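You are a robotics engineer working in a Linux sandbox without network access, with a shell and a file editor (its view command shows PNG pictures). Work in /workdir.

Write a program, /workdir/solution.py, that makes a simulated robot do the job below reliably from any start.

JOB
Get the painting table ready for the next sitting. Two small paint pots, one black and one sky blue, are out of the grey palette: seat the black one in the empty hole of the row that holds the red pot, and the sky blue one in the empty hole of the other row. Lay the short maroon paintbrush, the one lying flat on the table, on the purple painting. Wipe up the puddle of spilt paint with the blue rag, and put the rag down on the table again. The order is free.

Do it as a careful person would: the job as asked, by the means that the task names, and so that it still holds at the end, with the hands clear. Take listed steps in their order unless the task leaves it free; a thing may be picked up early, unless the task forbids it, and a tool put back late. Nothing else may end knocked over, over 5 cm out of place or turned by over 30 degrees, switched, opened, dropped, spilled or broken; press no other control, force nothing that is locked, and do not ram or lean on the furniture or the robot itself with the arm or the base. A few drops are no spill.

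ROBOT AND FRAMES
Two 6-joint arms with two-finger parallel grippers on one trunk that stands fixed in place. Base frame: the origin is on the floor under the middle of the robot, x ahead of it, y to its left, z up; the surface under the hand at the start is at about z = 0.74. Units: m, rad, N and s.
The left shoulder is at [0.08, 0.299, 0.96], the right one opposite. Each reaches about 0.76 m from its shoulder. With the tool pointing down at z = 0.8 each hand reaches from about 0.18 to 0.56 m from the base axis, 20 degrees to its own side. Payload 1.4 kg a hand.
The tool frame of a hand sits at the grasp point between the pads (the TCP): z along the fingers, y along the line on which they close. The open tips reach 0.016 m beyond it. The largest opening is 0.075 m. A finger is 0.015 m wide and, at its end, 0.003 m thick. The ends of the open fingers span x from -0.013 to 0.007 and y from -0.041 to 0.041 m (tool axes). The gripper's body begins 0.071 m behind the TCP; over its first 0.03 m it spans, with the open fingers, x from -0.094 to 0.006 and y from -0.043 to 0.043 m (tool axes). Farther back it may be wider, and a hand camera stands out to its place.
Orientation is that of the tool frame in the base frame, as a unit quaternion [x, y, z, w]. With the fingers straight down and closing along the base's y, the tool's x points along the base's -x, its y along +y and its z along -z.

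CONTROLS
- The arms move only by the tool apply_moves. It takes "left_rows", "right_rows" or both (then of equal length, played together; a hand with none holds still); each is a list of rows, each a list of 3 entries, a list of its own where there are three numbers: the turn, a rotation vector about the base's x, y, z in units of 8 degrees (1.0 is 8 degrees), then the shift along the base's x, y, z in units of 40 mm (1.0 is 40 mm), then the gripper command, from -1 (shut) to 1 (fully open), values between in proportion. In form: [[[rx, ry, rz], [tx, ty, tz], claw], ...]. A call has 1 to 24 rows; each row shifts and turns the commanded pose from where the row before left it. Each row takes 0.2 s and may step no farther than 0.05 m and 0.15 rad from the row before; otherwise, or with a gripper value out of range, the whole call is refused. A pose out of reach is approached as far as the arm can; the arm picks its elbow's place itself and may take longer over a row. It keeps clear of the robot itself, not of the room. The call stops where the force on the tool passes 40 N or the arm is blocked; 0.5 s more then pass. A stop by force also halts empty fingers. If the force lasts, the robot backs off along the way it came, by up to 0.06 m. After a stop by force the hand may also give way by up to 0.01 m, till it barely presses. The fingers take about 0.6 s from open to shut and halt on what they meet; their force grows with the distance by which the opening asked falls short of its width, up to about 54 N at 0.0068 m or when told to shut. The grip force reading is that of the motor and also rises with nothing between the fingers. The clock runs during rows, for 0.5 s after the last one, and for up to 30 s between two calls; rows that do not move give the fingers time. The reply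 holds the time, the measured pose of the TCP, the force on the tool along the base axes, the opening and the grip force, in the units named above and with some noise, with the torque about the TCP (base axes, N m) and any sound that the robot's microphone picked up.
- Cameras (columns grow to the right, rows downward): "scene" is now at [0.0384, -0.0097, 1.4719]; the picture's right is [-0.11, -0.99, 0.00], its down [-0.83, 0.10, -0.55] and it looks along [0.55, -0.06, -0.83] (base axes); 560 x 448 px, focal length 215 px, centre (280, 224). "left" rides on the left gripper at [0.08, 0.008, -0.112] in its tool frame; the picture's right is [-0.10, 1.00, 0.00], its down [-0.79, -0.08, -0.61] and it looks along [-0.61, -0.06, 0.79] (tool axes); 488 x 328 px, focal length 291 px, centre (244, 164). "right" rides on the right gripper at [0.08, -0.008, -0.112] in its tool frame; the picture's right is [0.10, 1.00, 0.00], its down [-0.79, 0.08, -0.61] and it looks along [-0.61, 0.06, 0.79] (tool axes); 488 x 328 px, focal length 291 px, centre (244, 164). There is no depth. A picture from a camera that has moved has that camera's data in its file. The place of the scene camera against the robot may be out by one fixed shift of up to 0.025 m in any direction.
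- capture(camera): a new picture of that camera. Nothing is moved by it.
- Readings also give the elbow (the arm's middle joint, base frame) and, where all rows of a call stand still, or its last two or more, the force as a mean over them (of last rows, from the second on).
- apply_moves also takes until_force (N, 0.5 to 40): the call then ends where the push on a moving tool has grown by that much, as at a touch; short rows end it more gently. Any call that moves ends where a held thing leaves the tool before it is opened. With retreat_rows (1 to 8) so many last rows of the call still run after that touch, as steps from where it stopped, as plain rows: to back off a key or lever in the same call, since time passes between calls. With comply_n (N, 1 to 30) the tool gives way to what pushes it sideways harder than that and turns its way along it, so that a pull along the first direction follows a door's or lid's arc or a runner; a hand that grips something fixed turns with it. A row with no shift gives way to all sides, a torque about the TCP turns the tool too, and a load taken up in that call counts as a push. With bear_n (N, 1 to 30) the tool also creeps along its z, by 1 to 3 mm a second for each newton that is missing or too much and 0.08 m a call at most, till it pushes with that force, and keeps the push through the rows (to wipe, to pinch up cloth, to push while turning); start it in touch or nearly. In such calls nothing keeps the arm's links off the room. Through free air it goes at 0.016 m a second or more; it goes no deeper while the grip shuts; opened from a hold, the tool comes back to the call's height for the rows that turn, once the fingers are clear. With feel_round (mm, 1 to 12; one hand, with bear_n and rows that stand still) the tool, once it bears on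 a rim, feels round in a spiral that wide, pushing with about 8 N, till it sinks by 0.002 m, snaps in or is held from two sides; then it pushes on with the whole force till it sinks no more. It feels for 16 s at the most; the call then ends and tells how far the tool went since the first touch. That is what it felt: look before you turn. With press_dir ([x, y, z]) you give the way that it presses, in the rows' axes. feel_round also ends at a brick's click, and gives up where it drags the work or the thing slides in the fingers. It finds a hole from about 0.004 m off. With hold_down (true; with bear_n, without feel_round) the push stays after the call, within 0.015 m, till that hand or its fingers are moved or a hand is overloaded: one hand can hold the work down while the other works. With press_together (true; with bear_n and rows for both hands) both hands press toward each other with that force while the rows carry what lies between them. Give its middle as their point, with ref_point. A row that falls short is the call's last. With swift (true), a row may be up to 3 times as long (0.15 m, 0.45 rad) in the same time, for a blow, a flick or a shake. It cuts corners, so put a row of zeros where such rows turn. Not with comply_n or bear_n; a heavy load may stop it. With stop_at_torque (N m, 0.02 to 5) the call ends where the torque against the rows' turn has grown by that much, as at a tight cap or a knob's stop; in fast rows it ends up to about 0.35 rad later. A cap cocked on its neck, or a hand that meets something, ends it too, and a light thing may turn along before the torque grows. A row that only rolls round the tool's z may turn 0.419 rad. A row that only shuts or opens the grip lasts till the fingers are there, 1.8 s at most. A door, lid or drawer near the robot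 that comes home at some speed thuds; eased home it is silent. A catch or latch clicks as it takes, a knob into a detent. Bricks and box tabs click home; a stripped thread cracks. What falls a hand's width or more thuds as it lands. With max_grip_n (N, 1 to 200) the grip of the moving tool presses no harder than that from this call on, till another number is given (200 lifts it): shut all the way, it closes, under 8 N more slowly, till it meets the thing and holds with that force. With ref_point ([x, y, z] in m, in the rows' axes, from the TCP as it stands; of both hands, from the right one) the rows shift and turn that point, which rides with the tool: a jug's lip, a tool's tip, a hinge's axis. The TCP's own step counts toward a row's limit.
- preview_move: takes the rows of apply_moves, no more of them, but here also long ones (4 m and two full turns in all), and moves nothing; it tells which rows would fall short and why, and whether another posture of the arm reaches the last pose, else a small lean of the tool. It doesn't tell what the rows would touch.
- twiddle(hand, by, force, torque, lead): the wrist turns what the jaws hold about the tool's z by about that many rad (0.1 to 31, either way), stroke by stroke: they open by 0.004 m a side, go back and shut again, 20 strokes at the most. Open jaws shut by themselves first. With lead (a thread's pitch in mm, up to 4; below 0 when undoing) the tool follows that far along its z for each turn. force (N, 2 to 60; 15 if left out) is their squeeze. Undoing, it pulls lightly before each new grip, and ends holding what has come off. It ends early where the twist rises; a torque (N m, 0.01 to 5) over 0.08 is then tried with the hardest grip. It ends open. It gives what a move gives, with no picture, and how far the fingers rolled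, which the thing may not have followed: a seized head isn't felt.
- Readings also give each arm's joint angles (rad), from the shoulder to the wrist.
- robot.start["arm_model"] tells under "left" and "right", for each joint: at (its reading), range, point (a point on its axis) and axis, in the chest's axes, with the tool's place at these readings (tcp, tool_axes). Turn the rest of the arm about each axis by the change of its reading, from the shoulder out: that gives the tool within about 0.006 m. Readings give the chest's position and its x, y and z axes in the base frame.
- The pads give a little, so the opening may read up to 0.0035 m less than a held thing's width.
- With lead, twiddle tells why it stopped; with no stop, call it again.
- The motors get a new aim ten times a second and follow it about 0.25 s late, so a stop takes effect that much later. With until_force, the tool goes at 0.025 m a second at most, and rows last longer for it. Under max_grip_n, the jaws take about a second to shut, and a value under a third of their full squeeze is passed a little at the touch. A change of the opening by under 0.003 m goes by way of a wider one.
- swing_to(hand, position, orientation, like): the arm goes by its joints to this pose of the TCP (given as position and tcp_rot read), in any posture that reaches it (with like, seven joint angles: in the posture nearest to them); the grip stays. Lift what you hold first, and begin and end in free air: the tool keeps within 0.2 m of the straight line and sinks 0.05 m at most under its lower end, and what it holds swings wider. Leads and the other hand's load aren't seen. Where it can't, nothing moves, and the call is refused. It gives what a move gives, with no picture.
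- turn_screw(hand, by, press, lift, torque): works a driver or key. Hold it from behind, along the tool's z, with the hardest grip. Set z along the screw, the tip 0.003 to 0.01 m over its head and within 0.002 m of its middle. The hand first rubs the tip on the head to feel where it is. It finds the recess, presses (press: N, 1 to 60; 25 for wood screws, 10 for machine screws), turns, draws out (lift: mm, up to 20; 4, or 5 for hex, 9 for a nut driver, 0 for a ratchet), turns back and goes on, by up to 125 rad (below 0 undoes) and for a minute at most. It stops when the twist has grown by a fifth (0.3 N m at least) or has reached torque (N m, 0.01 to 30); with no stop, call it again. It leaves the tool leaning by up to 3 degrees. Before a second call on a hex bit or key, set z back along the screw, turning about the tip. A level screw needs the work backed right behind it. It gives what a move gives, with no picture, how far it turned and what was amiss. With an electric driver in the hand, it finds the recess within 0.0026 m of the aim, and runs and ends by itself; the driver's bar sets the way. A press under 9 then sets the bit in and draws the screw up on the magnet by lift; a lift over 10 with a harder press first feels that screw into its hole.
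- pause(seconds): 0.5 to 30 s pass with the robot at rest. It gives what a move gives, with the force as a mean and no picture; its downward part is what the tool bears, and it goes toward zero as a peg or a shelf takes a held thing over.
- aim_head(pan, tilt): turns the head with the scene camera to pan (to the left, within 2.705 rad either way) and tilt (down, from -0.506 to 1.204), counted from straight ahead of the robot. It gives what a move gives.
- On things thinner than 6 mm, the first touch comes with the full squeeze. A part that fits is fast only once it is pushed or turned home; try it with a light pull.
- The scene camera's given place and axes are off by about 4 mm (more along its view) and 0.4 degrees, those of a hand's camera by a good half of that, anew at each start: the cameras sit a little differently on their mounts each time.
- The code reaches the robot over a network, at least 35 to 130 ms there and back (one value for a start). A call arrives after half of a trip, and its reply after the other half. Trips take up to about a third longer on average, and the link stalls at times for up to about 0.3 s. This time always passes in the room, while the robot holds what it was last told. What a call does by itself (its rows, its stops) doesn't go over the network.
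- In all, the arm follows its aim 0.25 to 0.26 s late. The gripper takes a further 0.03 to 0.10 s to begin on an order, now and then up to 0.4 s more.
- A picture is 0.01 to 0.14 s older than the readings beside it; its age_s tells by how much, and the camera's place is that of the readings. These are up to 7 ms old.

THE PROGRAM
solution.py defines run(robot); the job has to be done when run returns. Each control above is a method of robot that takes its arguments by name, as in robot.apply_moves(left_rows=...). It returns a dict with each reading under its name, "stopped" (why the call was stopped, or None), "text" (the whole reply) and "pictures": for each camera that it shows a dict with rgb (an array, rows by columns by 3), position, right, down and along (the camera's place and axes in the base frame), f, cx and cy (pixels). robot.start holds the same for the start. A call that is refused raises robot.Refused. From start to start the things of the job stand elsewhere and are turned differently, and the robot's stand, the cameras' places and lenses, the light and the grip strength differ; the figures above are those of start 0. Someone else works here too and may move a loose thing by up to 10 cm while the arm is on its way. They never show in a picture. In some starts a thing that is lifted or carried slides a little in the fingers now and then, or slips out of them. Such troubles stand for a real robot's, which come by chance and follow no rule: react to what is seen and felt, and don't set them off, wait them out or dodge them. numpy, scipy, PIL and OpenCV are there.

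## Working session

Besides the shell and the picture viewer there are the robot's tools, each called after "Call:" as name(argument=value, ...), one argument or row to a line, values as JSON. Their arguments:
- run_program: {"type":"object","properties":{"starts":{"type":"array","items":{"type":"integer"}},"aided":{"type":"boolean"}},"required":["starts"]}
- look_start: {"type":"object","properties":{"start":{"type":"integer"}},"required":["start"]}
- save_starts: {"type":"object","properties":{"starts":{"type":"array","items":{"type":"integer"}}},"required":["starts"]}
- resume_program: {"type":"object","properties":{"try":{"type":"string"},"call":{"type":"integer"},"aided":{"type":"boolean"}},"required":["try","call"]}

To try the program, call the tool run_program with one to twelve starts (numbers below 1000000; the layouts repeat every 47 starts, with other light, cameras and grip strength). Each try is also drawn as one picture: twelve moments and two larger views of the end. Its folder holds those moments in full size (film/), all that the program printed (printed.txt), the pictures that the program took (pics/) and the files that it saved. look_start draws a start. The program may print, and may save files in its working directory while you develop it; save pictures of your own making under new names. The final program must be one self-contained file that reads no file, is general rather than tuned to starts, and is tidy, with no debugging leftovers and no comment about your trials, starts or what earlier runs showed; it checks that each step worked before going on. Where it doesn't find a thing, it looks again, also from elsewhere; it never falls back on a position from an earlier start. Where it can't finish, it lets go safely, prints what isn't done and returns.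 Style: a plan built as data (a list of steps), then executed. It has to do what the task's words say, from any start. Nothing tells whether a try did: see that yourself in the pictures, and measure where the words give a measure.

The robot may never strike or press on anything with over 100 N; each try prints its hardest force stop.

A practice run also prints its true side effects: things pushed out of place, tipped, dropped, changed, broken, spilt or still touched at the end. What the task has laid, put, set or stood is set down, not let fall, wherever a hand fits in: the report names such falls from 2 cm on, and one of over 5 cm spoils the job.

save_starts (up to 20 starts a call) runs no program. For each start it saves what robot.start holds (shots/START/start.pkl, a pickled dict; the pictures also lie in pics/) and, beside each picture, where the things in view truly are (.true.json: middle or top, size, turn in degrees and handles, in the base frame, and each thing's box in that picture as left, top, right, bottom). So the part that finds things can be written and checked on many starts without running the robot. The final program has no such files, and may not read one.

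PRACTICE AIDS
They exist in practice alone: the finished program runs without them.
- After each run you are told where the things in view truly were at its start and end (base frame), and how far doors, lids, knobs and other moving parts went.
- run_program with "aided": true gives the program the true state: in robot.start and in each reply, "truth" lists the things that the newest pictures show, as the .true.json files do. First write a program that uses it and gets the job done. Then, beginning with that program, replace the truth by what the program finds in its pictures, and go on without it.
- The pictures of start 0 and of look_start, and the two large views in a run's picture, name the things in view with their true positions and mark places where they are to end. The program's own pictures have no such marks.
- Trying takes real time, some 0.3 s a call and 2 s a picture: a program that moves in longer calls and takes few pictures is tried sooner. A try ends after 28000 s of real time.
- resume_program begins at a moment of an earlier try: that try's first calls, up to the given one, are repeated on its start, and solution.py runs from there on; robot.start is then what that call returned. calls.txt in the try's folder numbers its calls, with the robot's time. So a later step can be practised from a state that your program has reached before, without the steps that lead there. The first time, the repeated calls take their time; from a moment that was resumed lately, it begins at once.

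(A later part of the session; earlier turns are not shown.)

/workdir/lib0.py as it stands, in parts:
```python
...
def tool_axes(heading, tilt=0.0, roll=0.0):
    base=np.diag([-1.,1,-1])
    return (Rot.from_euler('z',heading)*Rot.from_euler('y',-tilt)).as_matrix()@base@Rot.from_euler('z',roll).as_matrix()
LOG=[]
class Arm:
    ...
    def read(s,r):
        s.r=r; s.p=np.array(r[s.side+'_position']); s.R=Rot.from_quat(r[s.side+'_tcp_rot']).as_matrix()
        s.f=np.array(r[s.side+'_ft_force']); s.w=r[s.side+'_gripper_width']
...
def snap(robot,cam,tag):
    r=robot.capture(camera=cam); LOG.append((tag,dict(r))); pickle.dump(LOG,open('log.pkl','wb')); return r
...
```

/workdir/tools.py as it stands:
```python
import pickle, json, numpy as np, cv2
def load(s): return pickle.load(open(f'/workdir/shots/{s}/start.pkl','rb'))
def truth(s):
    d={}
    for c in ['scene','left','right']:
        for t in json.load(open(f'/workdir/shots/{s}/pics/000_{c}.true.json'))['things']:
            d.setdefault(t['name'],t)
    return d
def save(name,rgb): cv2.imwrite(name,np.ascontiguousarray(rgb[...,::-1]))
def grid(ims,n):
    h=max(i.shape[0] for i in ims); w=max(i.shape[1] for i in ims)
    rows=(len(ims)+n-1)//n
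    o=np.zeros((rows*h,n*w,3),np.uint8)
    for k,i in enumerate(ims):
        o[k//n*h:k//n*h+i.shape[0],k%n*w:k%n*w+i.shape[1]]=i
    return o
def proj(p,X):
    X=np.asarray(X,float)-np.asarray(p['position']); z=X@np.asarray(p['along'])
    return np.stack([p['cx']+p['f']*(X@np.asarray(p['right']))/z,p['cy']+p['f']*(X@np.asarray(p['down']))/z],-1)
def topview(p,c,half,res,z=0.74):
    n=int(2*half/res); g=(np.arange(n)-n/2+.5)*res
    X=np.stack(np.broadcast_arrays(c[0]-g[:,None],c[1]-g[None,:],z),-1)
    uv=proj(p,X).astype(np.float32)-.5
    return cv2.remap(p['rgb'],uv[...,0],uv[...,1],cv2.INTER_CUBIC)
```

Call:
run_program(
  starts=[0],
  aided=true,
)

```text
start 0: the program ran to its end; ended at 47 s after 57 calls; force stops 0; side effects: none; picture: runs/004_start0/film.png
truly, at the start (base frame, m): black paint pot middle [0.273, 0.282, 0.748], turned -115.0 degrees; near right palette socket top [0.541, 0.361, 0.743], turned 180.0 degrees; sky blue paint pot middle [0.369, 0.281, 0.748], turned 10.0 degrees; far right palette socket top [0.54, 0.319, 0.743], turned 180.0 degrees; short maroon paintbrush middle [0.325, 0.19, 0.744], turned 154.0 degrees; painted canvas panel middle [0.656, 0.0, 0.742], turned 21.0 degrees; paint rag middle [0.517, 0.529, 0.749]; painting table top [0.569, 0.315, 0.74], turned 180.0 degrees; mauve paint pot middle [0.582, 0.318, 0.751], turned 5.0 degrees; grey paint pot middle [0.583, 0.36, 0.751], turned -32.0 degrees; pink paint pot middle [0.624, 0.317, 0.751], turned -32.0 degrees; red paint pot middle [0.625, 0.359, 0.751], turned -69.0 degrees; paint palette middle [0.646, 0.338, 0.748], turned 179.0 degrees
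truly, at the end (base frame, m): black paint pot middle [0.273, 0.282, 0.748], turned -115.0 degrees; near right palette socket top [0.541, 0.361, 0.743], turned 180.0 degrees; sky blue paint pot middle [0.369, 0.281, 0.748], turned 10.0 degrees; far right palette socket top [0.54, 0.319, 0.743], turned 180.0 degrees; short maroon paintbrush middle [0.325, 0.19, 0.744], turned 154.0 degrees; painted canvas panel middle [0.656, 0.0, 0.742], turned 21.0 degrees; paint rag middle [0.517, 0.529, 0.749]; painting table top [0.569, 0.315, 0.74], turned 180.0 degrees; mauve paint pot middle [0.582, 0.318, 0.751], turned 5.0 degrees; grey paint pot middle [0.583, 0.36, 0.751], turned -32.0 degrees; pink paint pot middle [0.624, 0.317, 0.751], turned -32.0 degrees; red paint pot middle [0.625, 0.359, 0.751], turned -69.0 degrees; paint palette middle [0.646, 0.338, 0.748], turned 179.0 degrees; ice blue paint pot middle [0.666, 0.316, 0.751], turned 116.0 degrees; coral paint pot middle [0.667, 0.358, 0.751], turned 5.0 degrees; rinse bowl middle [0.641, 0.463, 0.766], turned -145.0 degrees
83 0.808] err [ 0.1 -1.8  0.6] rot [-0.1  0.1  0.2] f [ 1.9 -0.3 -0.3] w 0.0752 None [] 28.7
small left cmd [0.369 0.285 0.808] err [ 0.1 -2.8  0.4] rot [-0.1  0.1  0.1] f [ 0.8 -1.5  0.3] w 0.0752 None [] 29.4
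small left cmd [0.369 0.287 0.808] err [ 0.1 -2.2  0.3] rot [-0.1  0.1  0.1] f [ 1.4 -1.1  0.1] w 0.0752 None [] 30.2
small left cmd [0.369 0.285 0.808] err [ 0.7 -1.1  0.1] rot [-0.1  0.   0. ] f [-0.3  0.5  1.6] w 0.0752 None [] 30.9
small left cmd [0.369 0.283 0.808] err [0.6 0.2 0.1] rot [-0.1  0.  -0.1] f [1.5 0.3 0.8] w 0.0752 None [] 31.7
small left cmd [0.369 0.281 0.808] err [ 0.7  1.8 -0.1] rot [-0.1  0.  -0.1] f [0.5 0.1 0. ] w 0.0752 None [] 32.5
small left cmd [0.369 0.281 0.81 ] err [ 0.1  1.5 -1.7] rot [-0.1  0.1 -0.1] f [0.5 0.8 0. ] w 0.0752 None [] 33.2
small left cmd [0.369 0.281 0.812] err [-1.3  1.5 -3.4] rot [-0.1  0.3 -0.1] f [ 1.8  0.3 -1.2] w 0.0752 None [] 34.0
small left cmd [0.369 0.281 0.814] err [-2.4  1.1 -5. ] rot [-0.1  0.7 -0.1] f [-1.8  1.  -1.4] w 0.0752 None [] 34.7
small left cmd [0.369 0.281 0.812] err [-2.4  1.2 -3. ] rot [-0.1  0.7 -0.1] f [-0.2  1.3 -2.1] w 0.0752 None [] 35.5
small left cmd [0.369 0.281 0.81 ] err [-2.2  1.2 -1.1] rot [-0.1  0.7 -0.1] f [-0.5  0.3 -0.2] w 0.0752 None [] 36.2
small left cmd [0.369 0.281 0.808] err [-1.3  1.3  0.6] rot [-0.1  0.3 -0.1] f [ 0.1  0.8 -0.3] w 0.0752 None [] 37.0
 left cmd [0.369 0.281 0.828] err [-0.7  1.7 -1.4] rot [-0.   0.6 -0.3] f [ 4.7 -0.4 -1.7] w 0.0752 None [] 38.5
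 left cmd [0.369 0.281 0.788] err [0.7 1.2 3.6] rot [-0.  -0.2 -0.3] f [-0.1  0.9  3.2] w 0.0752 None [] 39.3
 left cmd [0.369 0.281 0.848] err [-3.  -0.2  0.2] rot [ 0.1 -0.2 -0.2] f [-6.4 -0.5  0. ] w 0.0752 None [] 40.9
 left cmd [0.521 0.34  0.855] err [ 0.  -0.8  2.5] rot [ 0.4 -0.5  0.1] f [-10.3  -1.6  -1.6] w 0.0752 None [] 42.6
 left cmd [0.541 0.34  0.805] err [ 3.4 -2.4  5. ] rot [ 0.2 -0.5 -0.1] f [4.  1.  0.9] w 0.0752 None [] 43.6
 left cmd [0.581 0.34  0.805] err [-0.3  0.4  3.2] rot [ 0.4  0.2 -0.1] f [-12.8  -0.3   0.6] w 0.0752 None [] 44.6
 left cmd [0.541 0.34  0.805] err [ 1.5 -0.9 -4.9] rot [ 0.3  0.6 -0. ] f [ 6.7 -0.2 -2.2] w 0.0752 None [] 45.8
 left cmd [0.541 0.34  0.855] err [-3.6 -1.  -7.7] rot [0.1 0.9 0. ] f [ 1.   0.1 -2.8] w 0.0752 None [] 46.8
left hand would fall short: row 1 (row 1: the arm is stretched; short by 0.048 m and 0.0 rad; no clear posture reaches the last pose from here; it does with the tool turned by [0.0, -0.524, 0.0] rad about the base axes)
```

```bash
cd /workdir; ls runs/004_start0 runs/004_start0/pics | head -60; head -c 5200 runs/004_start0/printed.txt; head -5 runs/004_start0/calls.txt; python3 -c "
from tools import *
L=pickle.load(open('runs/004_start0/log.pkl','rb'))
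sc=[r['pictures']['scene']['rgb'] for t,r in L if 'scene' in r['pictures']]
save('tmp/a.png',grid(sc,3))
sc=[r['pictures']['left']['rgb'] for t,r in L if 'left' in r['pictures']]
save('tmp/b.png',grid(sc,3))
"
```

```text
runs/004_start0:
calls.txt
film
film.png
log.pkl
pics
printed.txt
solution.py

runs/004_start0/pics:
000_left.json
000_left.png
000_right.json
000_right.png
000_scene.json
000_scene.png
008_scene.json
008_scene.png
010_scene.json
010_scene.png
012_scene.json
012_scene.png
014_scene.json
014_scene.png
016_scene.json
016_scene.png
018_left.json
018_left.png
020_left.json
020_left.png
048_left.json
048_left.png
050_left.json
050_left.png
053_left.json
053_left.png
056_left.json
056_left.png
058_left.json
058_left.png
060_left.json
060_left.png
062_left.json
062_left.png
<class 'list'> [{'name': 'black paint pot', 'centre': [0.273, 0.282, 0.748], 'size': [0.038, 0.038, 0.015], 'yaw': -115.0, 'tilt': 0, 'foot_top_z': [0.74, 0.755]}, {'name': 'near right palette socket', 'top': [0.541, 0.361, 0.743], 'size': [0.037, 0.037], 'yaw': 180.0}, {'name': 'sky blue paint pot', 'centre': [0.
 left cmd [0.2695 0.2874 0.9701] err [-0.1  0.   0. ] rot [0. 0. 0.] f [ 0.9 -0.7 -0.1] w 0.0753 None [] 1.0
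clock: 1.0
left_position: [0.2694, 0.2874, 0.9701]
left_tcp_rot: [0.005, 1.0, 0.003, 0.0]
left_ft_force: [0.9, -0.7, -0.1]
left_mean force: [-0.01, -0.16, 0.12]
left_torque: [-0.01, 0.05, 0.02]
left_gripper_width: 0.0753
left_finger_force: 0.1
left_joint angles: [0.056, -0.07, 0.0, 1.93, 1.279, 1.578, 0.044]
left_elbow: [0.0617, 0.3005, 1.2246]
right_position: [0.2709, 0.0355, 0.9582]
right_tcp_rot: [-0.002, 1.0, 0.001, 0.003]
right_ft_force: [0.4, 0.7, -0.4]
right_mean force: [-0.07, 0.0, 0.27]
right_torque: [-0.02, 0.0, -0.01]
right_gripper_width: 0.0751
right_finger_force: 0.1
right_joint angles: [0.923, 0.599, 0.0, 1.131, 1.407, 1.576, 0.92]
right_elbow: [0.1627, -0.1704, 1.18]
left joints allow a turn about the tool's z of: [2.269, -2.094]
chest position: [0.0, -0.0001, 0.9601]
chest axes: [[1.0, 0.0, 0.0], [0.0, 1.0, 0.0], [0.0, 0.0, 1.0]]
head pan, tilt: [-0.113, 0.986]
['stopped', 'text', 'clock', 'left_position', 'left_tcp_rot', 'left_ft_force', 'left_mean force', 'left_torque', 'left_gripper_width', 'left_finger_force', 'left_joint angles', 'left_elbow', 'right_position', 'right_tcp_rot', 'right_ft_force', 'right_mean force', 'right_torque', 'right_gripper_width', 'right_finger_force', 'right_joint angles', 'right_elbow', "left joints allow a turn about the tool's z of", 'chest position', 'chest axes', 'head pan, tilt', 'truth', 'pictures']
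zero left cmd [0.2695 0.2874 0.9701] err [-0.1  0.   0. ] rot [0. 0. 0.] f [ 0.6 -0.3  0.2] w 0.0753 None [] 1.9
zero left cmd [0.2695 0.2874 0.9701] err [-0.1  0.   0. ] rot [0. 0. 0.] f [-0.3 -0.2 -0.5] w 0.0753 None [] 2.9
zero left cmd [0.2695 0.2874 0.9701] err [-0.1  0.   0. ] rot [0. 0. 0.] f [0.2 0.9 1.8] w 0.0753 None [] 3.8
 right cmd [ 0.2  -0.5   0.98] err [-2.5  1.8  0.1] rot [-0.3  0.4  0.1] f [-3.8  5.  -3.2] w 0.0751 None [] 7.3
 left cmd [0.2  0.5  0.98] err [ 24.5 -40.9   7.5] rot [-8.  -5.8  0.6] f [ 10.5 -17.3   2. ] w 0.0733 None [] 9.4
taken
[]
[]
[]
[]
 left cmd [0.369 0.281 0.868] err [-5.3 -0.7  3. ] rot [-0.1  0.1  0.3] f [-7.2  0.5  0. ] w 0.0752 None [] 19.0
 left cmd [0.369 0.281 0.808] err [-0.1 -1.1  5.2] rot [-0.2 -0.5  0.3] f [-1.   0.3  2.6] w 0.0752 None [] 20.0
zero left cmd [0.369 0.281 0.808] err [ 0.  -1.2  5.2] rot [-0.2 -0.5  0.3] f [-0.2  0.3  1.5] w 0.0752 None [] 21.0
zero left cmd [0.369 0.281 0.808] err [-0.1 -1.2  5.1] rot [-0.2 -0.5  0.3] f [0.2 0.4 1.7] w 0.0752 None [] 21.9
small left cmd [0.37  0.281 0.808] err [-1.5 -0.7  4.5] rot [-0.1 -0.3  0.3] f [-0.9 -0.1  2.7] w 0.0752 None [] 22.7
small left cmd [0.371 0.281 0.808] err [-3.  -0.1  2.4] rot [-0.1  0.1  0.3] f [-5.1  0.3  1.2] w 0.0752 None [] 23.4
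small left cmd [0.372 0.281 0.808] err [-3.1 -0.4  1.9] rot [-0.1  0.1  0.3] f [-3.4  0.5  1.6] w 0.0752 None [] 24.2
small left cmd [0.373 0.281 0.808] err [-2.8 -0.5  1.3] rot [-0.1  0.   0.3] f [-3.8  0.4  1.1] w 0.0752 None [] 24.9
small left cmd [0.372 0.281 0.808] err [-1.7 -0.5  1.3] rot [-0.1  0.   0.2] f [-2.7  0.7  1.4] w 0.0752 None [] 25.7
small left cmd [0.371 0.281 0.808] err [-0.7 -0.7  1.4] rot [-0.1  0.   0.2] f [-2.   0.1  0.5] w 0.0752 None [] 26.4
small left cmd [0.37  0.281 0.808] err [ 0.3 -0.6  1.4] rot [-0.1  0.   0.2] f [ 1.9 -0.4 -0.1] w 0.0752 None [] 27.2
small left cmd [0.369 0.281 0.808] err [ 1.2 -0.9  1. ] rot [-0.1  0.   0.2] f [1.7 0.1 0.3] w 0.0752 None [] 27.9
small left cmd [0.369 0.283 0.808] err [ 0.1 -1.8  0.6] rot [-0.1  0.1  0.2] f [ 1.9 -0.3 -0.3] w 0.0752 None [] 28.7
small left cmd [0.369 0.285 0.808] err [ 0.1 -2.8  0.4] rot [-0.1  0.1  0.1] f [ 0.8 -1.5  0.3] w 0.0752 None [] 29.4
small left cmd [0.369 0.287 0.808] err [ 0.1 -2.2  0.3] rot [-0.1  0.1  0.1] f [ 1.4 -1.1  0.1] w 0.0752 None [] 30.2
small left cmd [0.369 0.285 0.808] err [ 0.7 -1.1  0.1] rot [-0.1  0.   0. ] f [-0.3  0.5  1.6] w 0.0752 None [] 30.9
small left cmd [0.369 0.283 0.808] err [0.6 0.2 0.1] rot [-0.1  0.  -0.1] f [1.5 0.3 0.8] w 0.0752 None [] 31.7
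small left cmd [0.369 0.281 0.808] err [ 0.7  1.8 -0.1] rot [-0.1  0.  -0.1] f [0.5 0.1 0. ] w 0.0752 None [] 32.5
small left cmd [0.369 0.281 0.81 ] err [ 0.1  1.5 -1.7] rot [-0.1  0.1 -0.1] f [0.5 0.8 0. ] w 0.0752 None [] 33.2
small left cmd [0.369 0.281 0.812] err [-1.3  1.5 -3.4] rot [-0.1  0.3 -0.1] f [ 1.8  0.3 -1.2] w 0.0752 None [] 34.0
small left cmd [0.369 0.281 0.814] err [-2.4  1.1 -5. ] rot [-0.1  0.7 -0.1] f [-1.8  1.  -1.4] w 0.0752 None [] 34.7
small left cmd [0.369 0.281 0.812] err [-2.4  1.2 -3. ] rot [-0.1  0.7 -0.1] f [-0.2  1.3 -2.1] w 0.0752 None [] 35.5
small left cmd [0.369 0.281 0.81 ] err [-2.2  1.2 -1.1] rot [-0.1  0.7 -0.1] f [-0.5  0.3 -0.2] w 0.0752 None [] 36.2
small left cmd [0.369 0.281 0.808] err [-1.3  1.3  0.6] rot [-0.1  0.3 -0.1] f [ 0.1  0.8 -0.3] w 0.0752 None [] 37.0
 left cmd [0.369 01 1.0 s apply_moves
2 1.9 s apply_moves
3 2.9 s apply_moves
4 3.8 s apply_moves
5 7.3 s apply_moves
```

View /workdir/tmp/a.png

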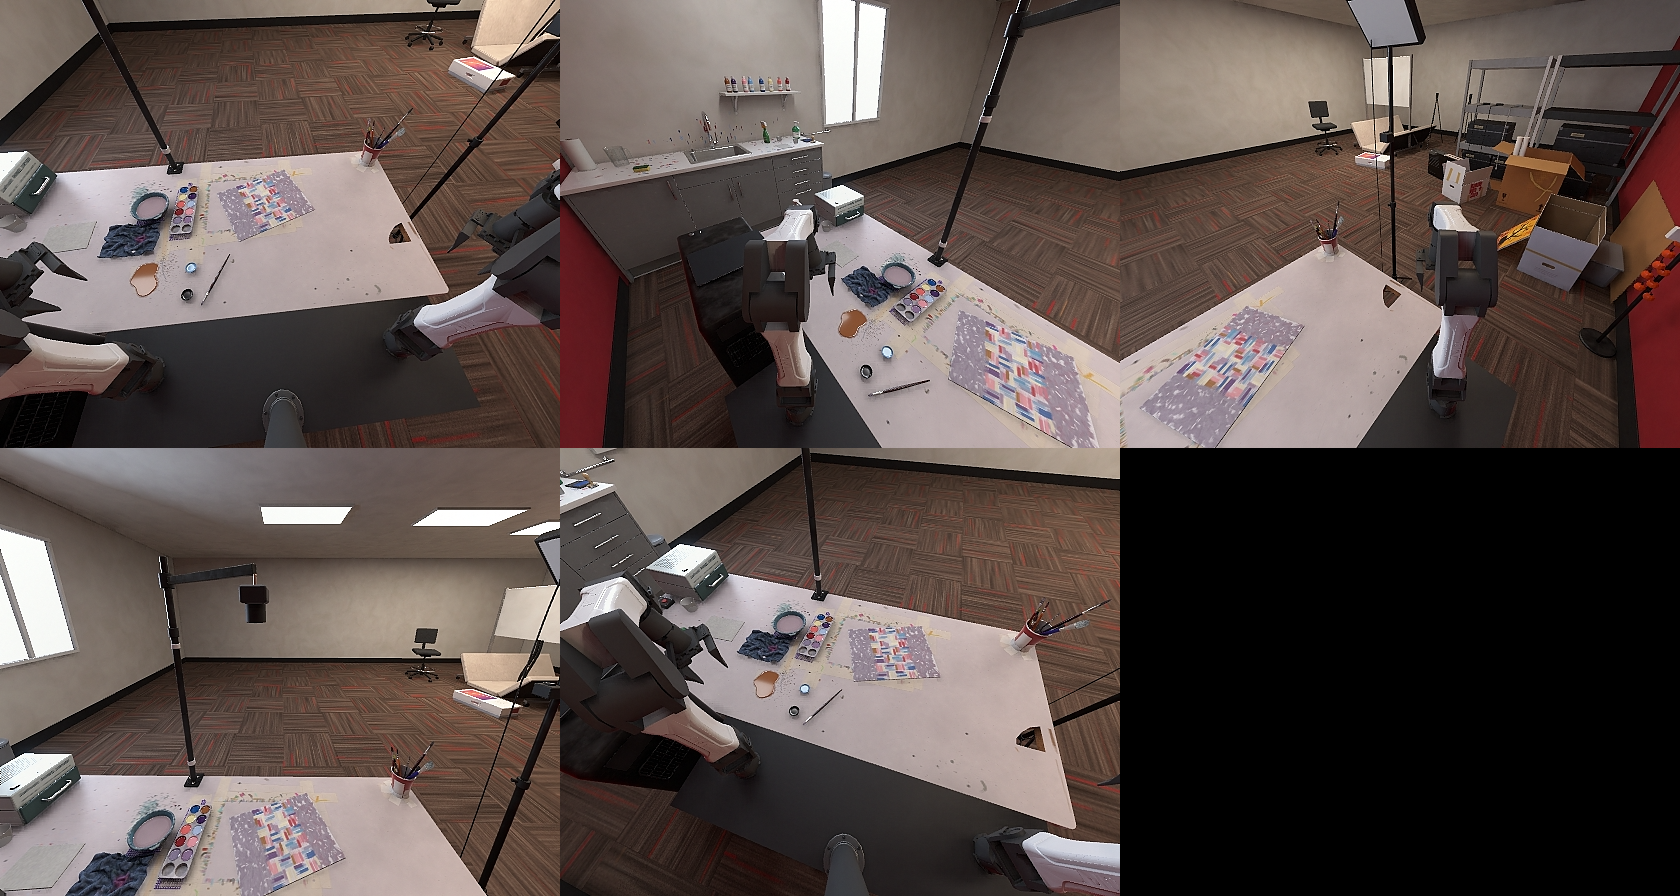

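View /workdir/tmp/b.png

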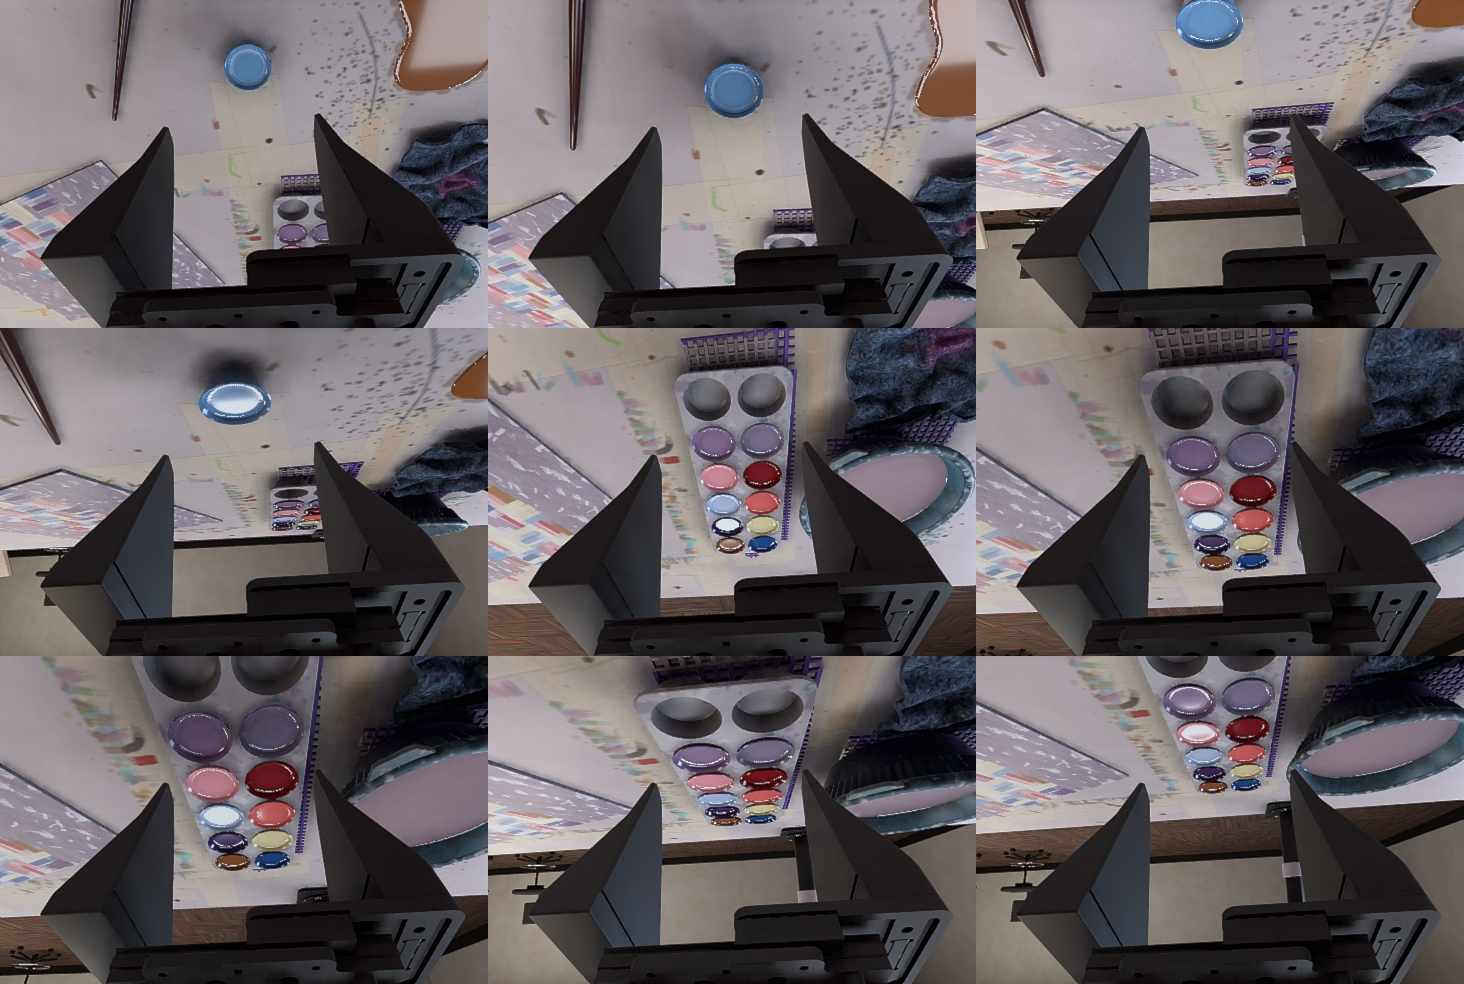

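```bash
cd /workdir; python3 -c "
from tools import *
L=pickle.load(open('runs/004_start0/log.pkl','rb'))
sc=[r['pictures']['left']['rgb'] for t,r in L if 'left' in r['pictures']]
def z(i,x,y,w=100,h=80,k=6): return cv2.resize((255*(sc[i][y:y+h,x:x+w]/255.)**.7).astype(np.uint8),None,fx=k,fy=k,interpolation=cv2.INTER_CUBIC)[::-1,::-1]
save('tmp/b.png',grid([z(1,195,50),z(3,185,30),z(5,160,30,150,120,4),z(7,150,15,200,160,3)],2))
"
```

```text
(no output)
```

View /workdir/tmp/b.png

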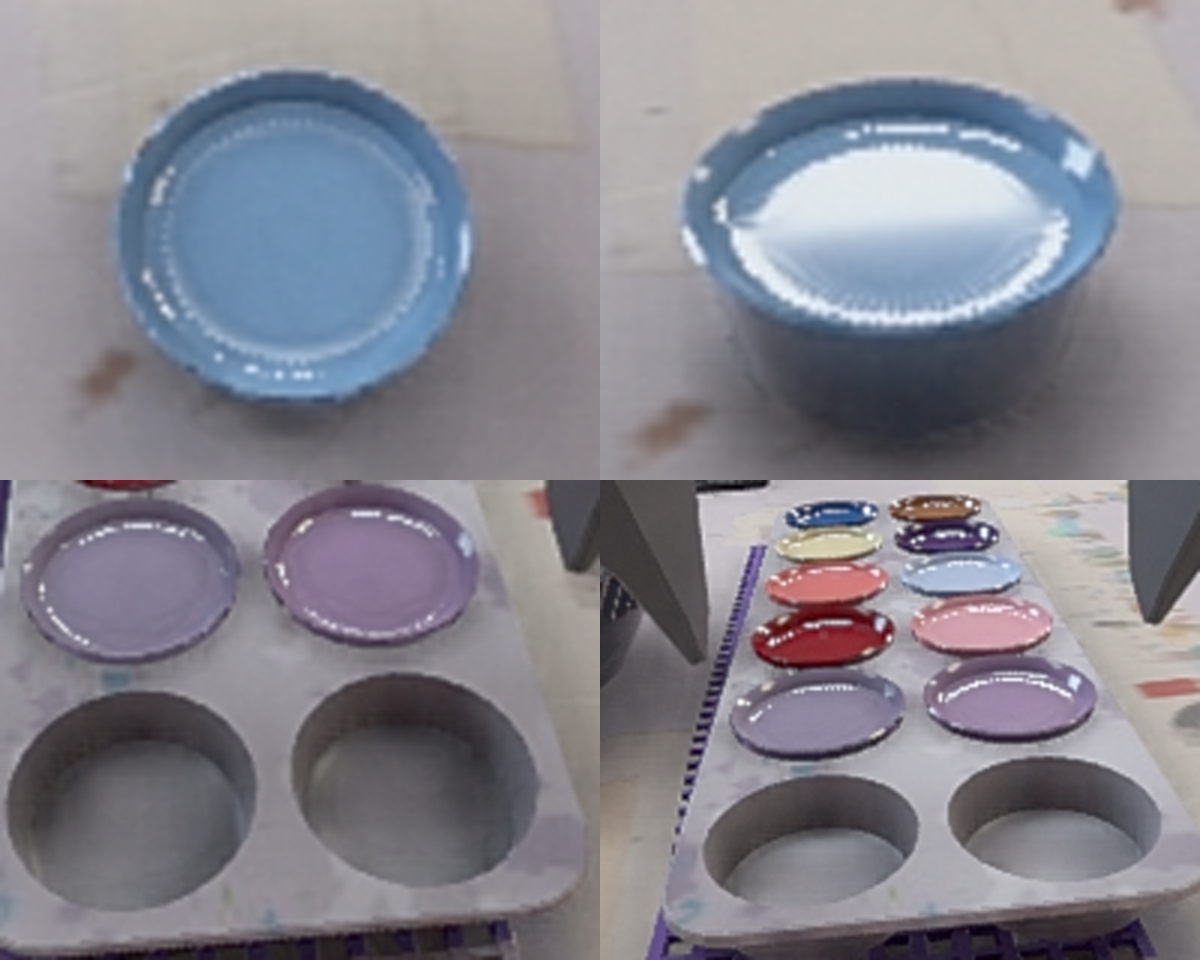

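```bash
cd /workdir; cat > kin.py <<'E'
def rx(a): return Rot.from_euler('x',a).as_matrix()
def ry(a): return Rot.from_euler('y',a).as_matrix()
def rz(a): return Rot.from_euler('z',a).as_matrix()
def wrap(a): return (a+np.pi)%(2*np.pi)-np.pi
class Chain:
    def __init__(s,model,chest):
        pt=np.array(model['point'])+chest; ax=np.array(model['axis']); T=np.array(model['tool_axes']); tcp=np.array(model['tcp'])+chest
        s.base=np.array([pt[0,0],pt[0,1],pt[1,2]]); s.off=np.linalg.norm(pt[1,:2]-pt[0,:2])
        s.upper=np.linalg.norm(pt[3]-pt[1]); s.fore=np.linalg.norm(pt[4]-pt[3])
        c=pt[5]+ax[5]*((pt[4]-pt[5])@ax[5]); s.neck=np.linalg.norm(c-pt[4])
        s.hand=np.linalg.solve(T.T if False else T.T,tcp-c) if False else None
        s.c=c; s.T=T; s.tcp=tcp
        s.hand=np.array([0.044,0,0.1663])
    def fk(s,q):
        H=rz(q[0]); up=lambda a: H@np.array([np.sin(a),0,np.cos(a)])
        sh=s.base+H[:,0]*s.off; el=sh+s.upper*up(q[1]); wr=el+s.fore*up(q[1]+q[2]); a=q[1]+q[2]+q[3]
        R=H@ry(a)@rx(q[4])@rz(q[5])
        return wr+s.neck*up(a)+R@s.hand,R
    def ik(s,p,R):
        c=p-R@s.hand-s.base; h=np.arctan2(c[1],c[0]); M=rz(-h)@R
        a,b,g=Rot.from_matrix(M).as_euler('YXZ'); a%=2*np.pi
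        r=np.hypot(c[0],c[1])-s.off-s.neck*np.sin(a); z=c[2]-s.neck*np.cos(a)
        k=(r*r+z*z-s.upper**2-s.fore**2)/(2*s.upper*s.fore)
        if abs(k)>1: return None
        e=np.arccos(k); sh=np.arctan2(r,z)-np.arctan2(s.fore*np.sin(e),s.upper+s.fore*k)
        return np.array([h,sh,e,a-sh-e,b,g])
E
cat > t.py <<'E'
exec(open('lib0.py').read()+open('kin.py').read())
from tools import *
for st in (0,4,5):
  s=load(st)
  for side in ('left','right'):
    c=Chain(s['arm_model'][side],np.array(s['chest position']))
    p=np.array(s[side+'_position']);R=Rot.from_quat(s[side+'_tcp_rot']).as_matrix()
    q=c.ik(p,R); print(side,c.base,c.off,c.upper,c.fore,c.neck,(R.T@(c.tcp-c.c)).round(4),q.round(3),s[side+'_joint angles'],(c.fk(q)[0]-p).round(5))
# finger outline and plate
s=load(0);p=s['pictures']['left'];P=np.array(s['left_position']);R=Rot.from_quat(s['left_tcp_rot']).as_matrix()
def ray(p,u,v): return p['along']+p['right']*(u-p['cx'])/p['f']+p['down']*(v-p['cy'])/p['f']
o=R.T@(p['position']-P); print(o)
for u,v,y in [(415,317,-1),(423,325,-1),(433,350,-1),(435,400,-1),(432,700,-1),(410,345,-1),(290,585,-1),(795,285,1),(787,292,1),(786,330,1),(800,310,1),(915,545,1),(822,610,1)]:
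    d=R.T@ray(p,u/2.5,v/2.5); t=(y*.0376-o[1])/d[1]; print(u,v,(o+t*d).round(4))
p=s['pictures']['scene']
for z in (.86,.88,.9):
  for u,v in [(1070,742),(1198,1015),(262,832),(710,1030)]:
    d=ray(p,u/2.5,v/2.5); print(z,(p['position']+d*(z-p['position'][2])/d[2]).round(3))
E
python3 t.py
```

```text
left [0.06   0.2999 0.9601] 0.020030227157973025 0.2640368345515452 0.25230271500719137 0.07400790739238108 [4.400e-02 1.000e-04 1.663e-01] [-0.055 -0.069  1.691  1.519 -0.006 -0.045] [0.054, -0.07, 0.0, 1.93, 1.279, 1.576, 0.044] [ 0.  0. -0.]
right [ 0.06   -0.3001  0.9601] 0.020060159520801434 0.26396191013098835 0.25225659555302016 0.07402663690610044 [ 0.0438 -0.      0.1663] [0.922 0.599 0.89  1.647 0.004 0.918] [0.923, 0.599, 0.0, 1.131, 1.407, 1.576, 0.92] [0. 0. 0.]
left [0.0599 0.3    0.9599] 0.01999449924354198 0.26397895749472156 0.25227265012283834 0.0739624171119357 [4.400e-02 1.000e-04 1.663e-01] [ 0.485  0.117  1.253  1.767 -0.007  0.479] [-0.483, 0.117, 0.0, 1.494, 1.527, 1.578, -0.48] [-0. -0.  0.]
right [ 0.0599 -0.3     0.9599] 0.0200179919072818 0.2640079923032635 0.2522245428184973 0.07395846160407682 [0.0441 0.0002 0.1663] [ 0.378  0.378  1.315  1.442 -0.006  0.376] [0.377, 0.377, 0.0, 1.555, 1.203, 1.564, 0.375] [-0. -0.  0.]
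left [0.06   0.3    0.9598] 0.020039211561336416 0.2639588414885927 0.25218600278365966 0.07399448828033926 [ 4.400e-02 -1.000e-04  1.664e-01] [-0.731  0.215  1.307  1.615 -0.007 -0.731] [0.731, 0.215, 0.0, 1.548, 1.374, 1.578, 0.73] [ 0. -0.  0.]
right [ 0.06   -0.3     0.9598] 0.019990247622278225 0.264033956149583 0.25220013877870884 0.0740467454255545 [ 0.044  -0.      0.1662] [ 0.218  0.143  1.399  1.607 -0.008  0.218] [0.218, 0.145, 0.0, 1.639, 1.367, 1.562, 0.218] [-0.  0.  0.]
[ 0.08047834  0.00776747 -0.111953  ]
415 317 [ 0.0116 -0.0376  0.0123]
423 325 [ 0.0079 -0.0376  0.0154]
433 350 [ 0.0008 -0.0376  0.0169]
435 400 [-0.0067 -0.0376  0.0094]
432 700 [-0.0411 -0.0376 -0.0379]
410 345 [ 0.0096 -0.0376  0.0053]
290 585 [ 0.0143 -0.0376 -0.0555]
795 285 [0.0081 0.0376 0.018 ]
787 292 [0.0028 0.0376 0.0249]
786 330 [-0.0059  0.0376  0.0238]
800 310 [0.0056 0.0376 0.0124]
915 545 [ 0.011   0.0376 -0.0528]
822 610 [-0.0422  0.0376 -0.0225]
0.86 [ 0.152 -0.438  0.86 ]
0.86 [-0.083 -0.434  0.86 ]
0.86 [0.161 0.427 0.86 ]
0.86 [-0.044 -0.009  0.86 ]
0.88 [ 0.148 -0.424  0.88 ]
0.88 [-0.079 -0.421  0.88 ]
0.88 [0.157 0.413 0.88 ]
0.88 [-0.042 -0.009  0.88 ]
0.9 [ 0.144 -0.41   0.9  ]
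0.9 [-0.075 -0.407  0.9  ]
0.9 [0.153 0.399 0.9  ]
0.9 [-0.039 -0.009  0.9  ]
```

```bash
cd /workdir; cat > lib1.py <<'E'
class JArm(Arm):
    def __init__(s,robot,side):
        s.ch=Chain(robot.start['arm_model'][side],np.array(robot.start['chest position'])); Arm.__init__(s,robot,side)
    def path(s,poses,claw=None,tag='',quiet=False,**kw):
        if claw is not None: s.claw=claw
        rows=[]
        for p,R in poses:
            rows.append([list(Rot.from_matrix(R@s.cR.T).as_rotvec()/math.radians(8)),list((p-s.cp)/.04),s.claw]); s.cp,s.cR=p,R
        for i in range(0,len(rows),24):
            r=s.robot.apply_moves(**{s.side+'_rows':rows[i:i+24]},**kw); s.read(r)
            if r['stopped']: break
        qc=s.ch.ik(s.cp,s.cR); qm=s.ch.ik(s.p,s.R)
        LOG.append(('move',dict(side=s.side,tag=tag,qc=qc,qm=qm,cp=s.cp,cR=s.cR,p=s.p,R=s.R,f=s.f,j=r[s.side+'_joint angles'])))
        if not quiet: print(tag,s.side,s.cp.round(3),'err',((s.p-s.cp)*1000).round(1),'dq',None if qm is None or qc is None else ((qm-qc)*1000).round(0),'f',s.f,'w',s.w,r['stopped'])
        return r
    def goq(s,q,**kw):
        q0=s.ch.ik(s.cp,s.cR); n=1
        while True:
            ps=[s.ch.fk(q0+(q-q0)*k/n) for k in range(n+1)]
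            if all(np.linalg.norm(a[0]-b[0])<.04 and Rot.from_matrix(a[1]@b[1].T).magnitude()<.13 for a,b in zip(ps,ps[1:])): break
            n+=1
        return s.path(ps[1:],**kw)
    def goj(s,p,R,**kw):
        q=s.ch.ik(np.array(p,float),R)
        if q is None: print('unreachable',p); return
        return s.goq(q,**kw)
    def radial(s,p,tilt,dh=0,roll=0):
        d=np.array(p)-s.ch.base; return tool_axes(np.arctan2(d[1],d[0])+dh,tilt,roll)
E
cat > e2.py <<'E'
def run(robot):
    L=JArm(robot,'left'); Rr=JArm(robot,'right')
    q=L.ch.ik(L.cp,L.cR); q[0]=-.2; q[5]=0; L.goq(q)
    L.goj([.17,.11,.99],L.radial([.17,.11,.99],0),tag='park')
    p=[0.03,-.55,.99]; Rr.goj(p,Rr.radial(p,0),tag='park')
    robot.aim_head(pan=-.35,tilt=1.0); snap(robot,'scene','park')
    h=np.array([0.638,-0.056,0.755]); u=(h-Rr.ch.base)*[1,1,0]; u/=np.linalg.norm(u)
    for back,up,t in [(.2,.15,0),(.16,.1,.15),(.08,.1,.45),(.04,.08,.6),(0,.1,.7),(0,.05,.7),(0,.03,.7)]:
        p=h-back*u+[0,0,up]; Rr.goj(p,Rr.radial(p,t),tag='look'); snap(robot,'right','look')
    p=h+[0,0,.05]; q0=Rr.ch.ik(p,Rr.radial(p,.7)); print(q0)
    rng=np.random.default_rng(0)
    for k in range(14):
        Rr.goq(q0+rng.normal(size=6)*[.02,.015,.03,.03,.04,.04],tag='rnd')
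        if k<8: snap(robot,'right','rnd')
    for amp in (1,1.5):
        A=np.array([.015,.015,.025,.03,.03,.03])*amp; n=12
        Rr.path([Rr.ch.fk(q0+A*(-1)**k*(1-k/n)) for k in range(n+1)],tag='dither'); snap(robot,'right','dither')
        Rr.goq(q0+[.03,-.03,.05,.03,.03,.03])
        n=6
        Rr.path([Rr.ch.fk(q0+A*(-1)**k*(1-k/n)) for k in range(n+1) for _ in (0,1)],tag='dither2'); snap(robot,'right','dither')
    p=np.array([.42,-.03,.88]); Rr.goj(p,tool_axes(0.,0),tag='show')
    p=np.array([.40,.11,.86]); L.goj(p,tool_axes(-np.pi/2,.75),tag='see'); snap(robot,'left','fingers')
    pickle.dump(LOG,open('log.pkl','wb'))
E
cat lib0.py kin.py lib1.py e2.py > solution.py
```

```text
(no output)
```

Call:
run_program(
  starts=[4],
  aided=true,
)

```text
start 4: the program crashed; ended at 34 s after 42 calls; force stops 0; side effects: none; picture: runs/005_start4/film.png
truly, at the start (base frame, m): black paint pot middle [0.477, 0.032, 0.748], turned -145.0 degrees; near right palette socket top [0.638, -0.056, 0.743], turned 135.0 degrees; sky blue paint pot middle [0.357, 0.057, 0.748], turned 53.0 degrees; far right palette socket top [0.608, -0.085, 0.743], turned 135.0 degrees; short maroon paintbrush middle [0.322, -0.181, 0.744], turned 145.0 degrees; painted canvas panel middle [0.585, -0.465, 0.742], turned 55.0 degrees; paint rag middle [0.74, 0.08, 0.749]; painting table top [0.625, -0.109, 0.74], turned 135.0 degrees; tablet middle [0.571, 0.541, 1.034], turned 137.0 degrees; mauve paint pot middle [0.637, -0.116, 0.751], turned -40.0 degrees; pink paint pot middle [0.666, -0.146, 0.751], turned -77.0 degrees; grey paint pot middle [0.667, -0.087, 0.751], turned -77.0 degrees; ice blue paint pot middle [0.695, -0.176, 0.751], turned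 71.0 degrees; paint palette middle [0.695, -0.147, 0.748], turned 134.0 degrees; red paint pot middle [0.696, -0.117, 0.751], turned -114.0 degrees; coral paint pot middle [0.725, -0.147, 0.751], turned -40.0 degrees
truly, at the end (base frame, m): black paint pot middle [0.477, 0.032, 0.748], turned -145.0 degrees; near right palette socket top [0.638, -0.056, 0.743], turned 135.0 degrees; sky blue paint pot middle [0.357, 0.057, 0.748], turned 53.0 degrees; far right palette socket top [0.608, -0.085, 0.743], turned 135.0 degrees; short maroon paintbrush middle [0.322, -0.181, 0.744], turned 145.0 degrees; painted canvas panel middle [0.585, -0.465, 0.742], turned 55.0 degrees; paint rag middle [0.74, 0.08, 0.749]; painting table top [0.625, -0.109, 0.74], turned 135.0 degrees; grey paint pot middle [0.667, -0.087, 0.751], turned -77.0 degrees; mauve paint pot middle [0.637, -0.116, 0.751], turned -40.0 degrees; red paint pot middle [0.696, -0.117, 0.751], turned -114.0 degrees; pink paint pot middle [0.666, -0.146, 0.751], turned -77.0 degrees; paint palette middle [0.695, -0.147, 0.748], turned 134.0 degrees; coral paint pot middle [0.725, -0.147, 0.751], turned -40.0 degrees; ice blue paint pot middle [0.695, -0.176, 0.751], turned 71.0 degrees; rinse bowl middle [0.781, -0.055, 0.766], turned 170.0 degrees
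rnd right [ 0.631 -0.053  0.799] err [ -0.6  -3.2 -12.4] dq [ -3.  20.   5. -13.   2.  -6.] f [12.5  6.  -3.3] w 0.075 None
rnd right [ 0.64  -0.033  0.809] err [-2.  -5.9 -7.8] dq [ -7.  -0.  25. -11.   2.   7.] f [ 6.5  2.3 -0.7] w 0.075 None
rnd right [ 0.661 -0.075  0.824] err [ -2.5  -1.5 -11.5] dq [-2. 16.  6. -5. -1.  6.] f [-7.3 -2.6 -1.3] w 0.075 None
rnd right [ 0.624 -0.051  0.792] err [ 4.6 -2.2  4.1] dq [-6. -1. -8. -5. -1. -3.] f [ 1.8 -0.4  0.4] w 0.075 None
rnd right [ 0.642 -0.038  0.816] err [-2.  -2.  -5.4] dq [-4.  8. -2.  9. -7.  3.] f [12.1  5.2 -1.4] w 0.075 None
rnd right [ 0.642 -0.069  0.807] err [-1.9  1.3 -7. ] dq [ 1. 13. -1. -2. -6.  3.] f [-4.6 -1.5 -0.5] w 0.075 None
rnd right [ 0.622 -0.059  0.793] err [ 2.9 -0.8 -0.6] dq [ -2.   8. -10.  -4.   5.  -2.] f [ 4.8  2.3 -0.7] w 0.075 None
rnd right [ 0.632 -0.047  0.796] err [-1.2 -1.8  0.5] dq [-3. -3.  0. 11. -5.  2.] f [-11.2  -6.3   1. ] w 0.075 None
rnd right [ 0.63  -0.034  0.793] err [ 2.2 -2.2  7. ] dq [ -4. -13.   2.   2.   6.   8.] f [-2.  -1.6  1.3] w 0.075 None
rnd right [ 0.633 -0.068  0.794] err [ 0.7 -1.   0.8] dq [-2. -1. -1.  1.  1.  3.] f [ 2.7  1.1 -1.5] w 0.075 None
rnd right [ 0.634 -0.067  0.798] err [ -2.   -3.9 -10.3] dq [-6. 20. -9. 12. -6. -5.] f [ 7.2  2.5 -2.2] w 0.075 None
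rnd right [ 0.635 -0.035  0.794] err [ 2.  -2.9  8.9] dq [ -4. -13.  -8.  17.   4.  -4.] f [-9.6 -4.4  1.1] w 0.075 None
rnd right [ 0.626 -0.041  0.795] err [ 0.2  0.3 -4.9] dq [ 3. 13. -7. -2.  8. -4.] f [ 9.   4.9 -2. ] w 0.075 None
rnd right [ 0.635 -0.056  0.787] err [1.5 1.7 7.1] dq [  1. -17.  13. -13.  -1.   9.] f [-8.8 -3.2  0.5] w 0.075 None
Traceback (most recent call last):
  File "solution.py", line 101, in run
    Rr.path([Rr.ch.fk(q0+A*(-1)**k*(1-k/n)) for k in range(n+1)],tag='dither'); snap(robot,'right','dither')
    ~~~~~~~^^^^^^^^^^^^^^^^^^^^^^^^^^^^^^^^^^^^^^^^^^^^^^^^^^^^^^^^^^^^^^^^^^^
  File "solution.py", line 66, in path
    r=s.robot.apply_moves(**{s.side+'_rows':rows[i:i+24]},**kw); s.read(r)
Refused: row 2 steps farther than a row can; nothing moved
```

```bash
cd /workdir; head -12 runs/005_start4/printed.txt; python3 -c "
from tools import *
L=pickle.load(open('runs/005_start4/log.pkl','rb'))
L=[(t,r) for t,r in L if t!='move']
sc=[r['pictures']['scene']['rgb'] for t,r in L if 'scene' in r['pictures']]
sc+=[r['pictures']['right']['rgb'][::-1,::-1] for t,r in L if 'right' in r['pictures']][:7]
save('tmp/b.png',grid(sc,3))
"
```

```text
 left [0.31  0.25  1.032] err [-1.2 -1.9 -0.1] dq [-7. -1.  3.  1.  3.  2.] f [-4.   1.3 -3.2] w 0.0751 None
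park left [0.17 0.11 0.99] err [-0.5 -2.8 -1.1] dq [-7. 12. -7. -1.  0. -7.] f [ 2.  -1.9  1.4] w 0.0751 None
park right [ 0.03 -0.55  0.99] err [-0.2 -1.9 -2.1] dq [-1.  8. -1. -6. -1.  0.] f [ 0.5 -5.7  1.6] w 0.075 None
look right [ 0.454 -0.134  0.905] err [-0.7 -0.3  2.9] dq [ -2. -25.  31. -21.  -3.   5.] f [-7.1 -3.  -1.5] w 0.075 None
look right [ 0.491 -0.118  0.855] err [0.7 0.3 5. ] dq [ -0. -11.  -1.   2.  -0.   5.] f [-7.2 -3.3  0.5] w 0.075 None
look right [ 0.564 -0.087  0.855] err [-1.9 -2.   2.8] dq [-2. -9.  4. 10. -1.  1.] f [-13.7  -4.8  -1.2] w 0.075 None
look right [ 0.601 -0.072  0.835] err [-0.5 -0.1  7.6] dq [ -1. -23.  18.  -7.  -2.   3.] f [-7.7 -3.   0.8] w 0.075 None
look right [ 0.638 -0.056  0.855] err [1.  0.6 7. ] dq [ -0. -15.   7.  -6.  -1.   2.] f [-11.5  -5.2  -1. ] w 0.075 None
look right [ 0.638 -0.056  0.805] err [ 1.9 -0.   8.4] dq [ -1. -10. -11.  12.   0.   3.] f [0.2 0.1 1.9] w 0.075 None
look right [ 0.638 -0.056  0.785] err [1.5 0.1 7.6] dq [ -1.  -8. -12.  16.  -1.   2.] f [-8.7 -3.1  2.8] w 0.075 None
[0.39938825 1.13919375 0.64426898 0.65812992 0.         0.        ]
rnd right [ 0.631 -0.053  0.799] err [ -0.6  -3.2 -12.4] dq [ -3.  20.   5. -13.   2.  -6.] f [12.5  6.  -3.3] w 0.075 None
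```

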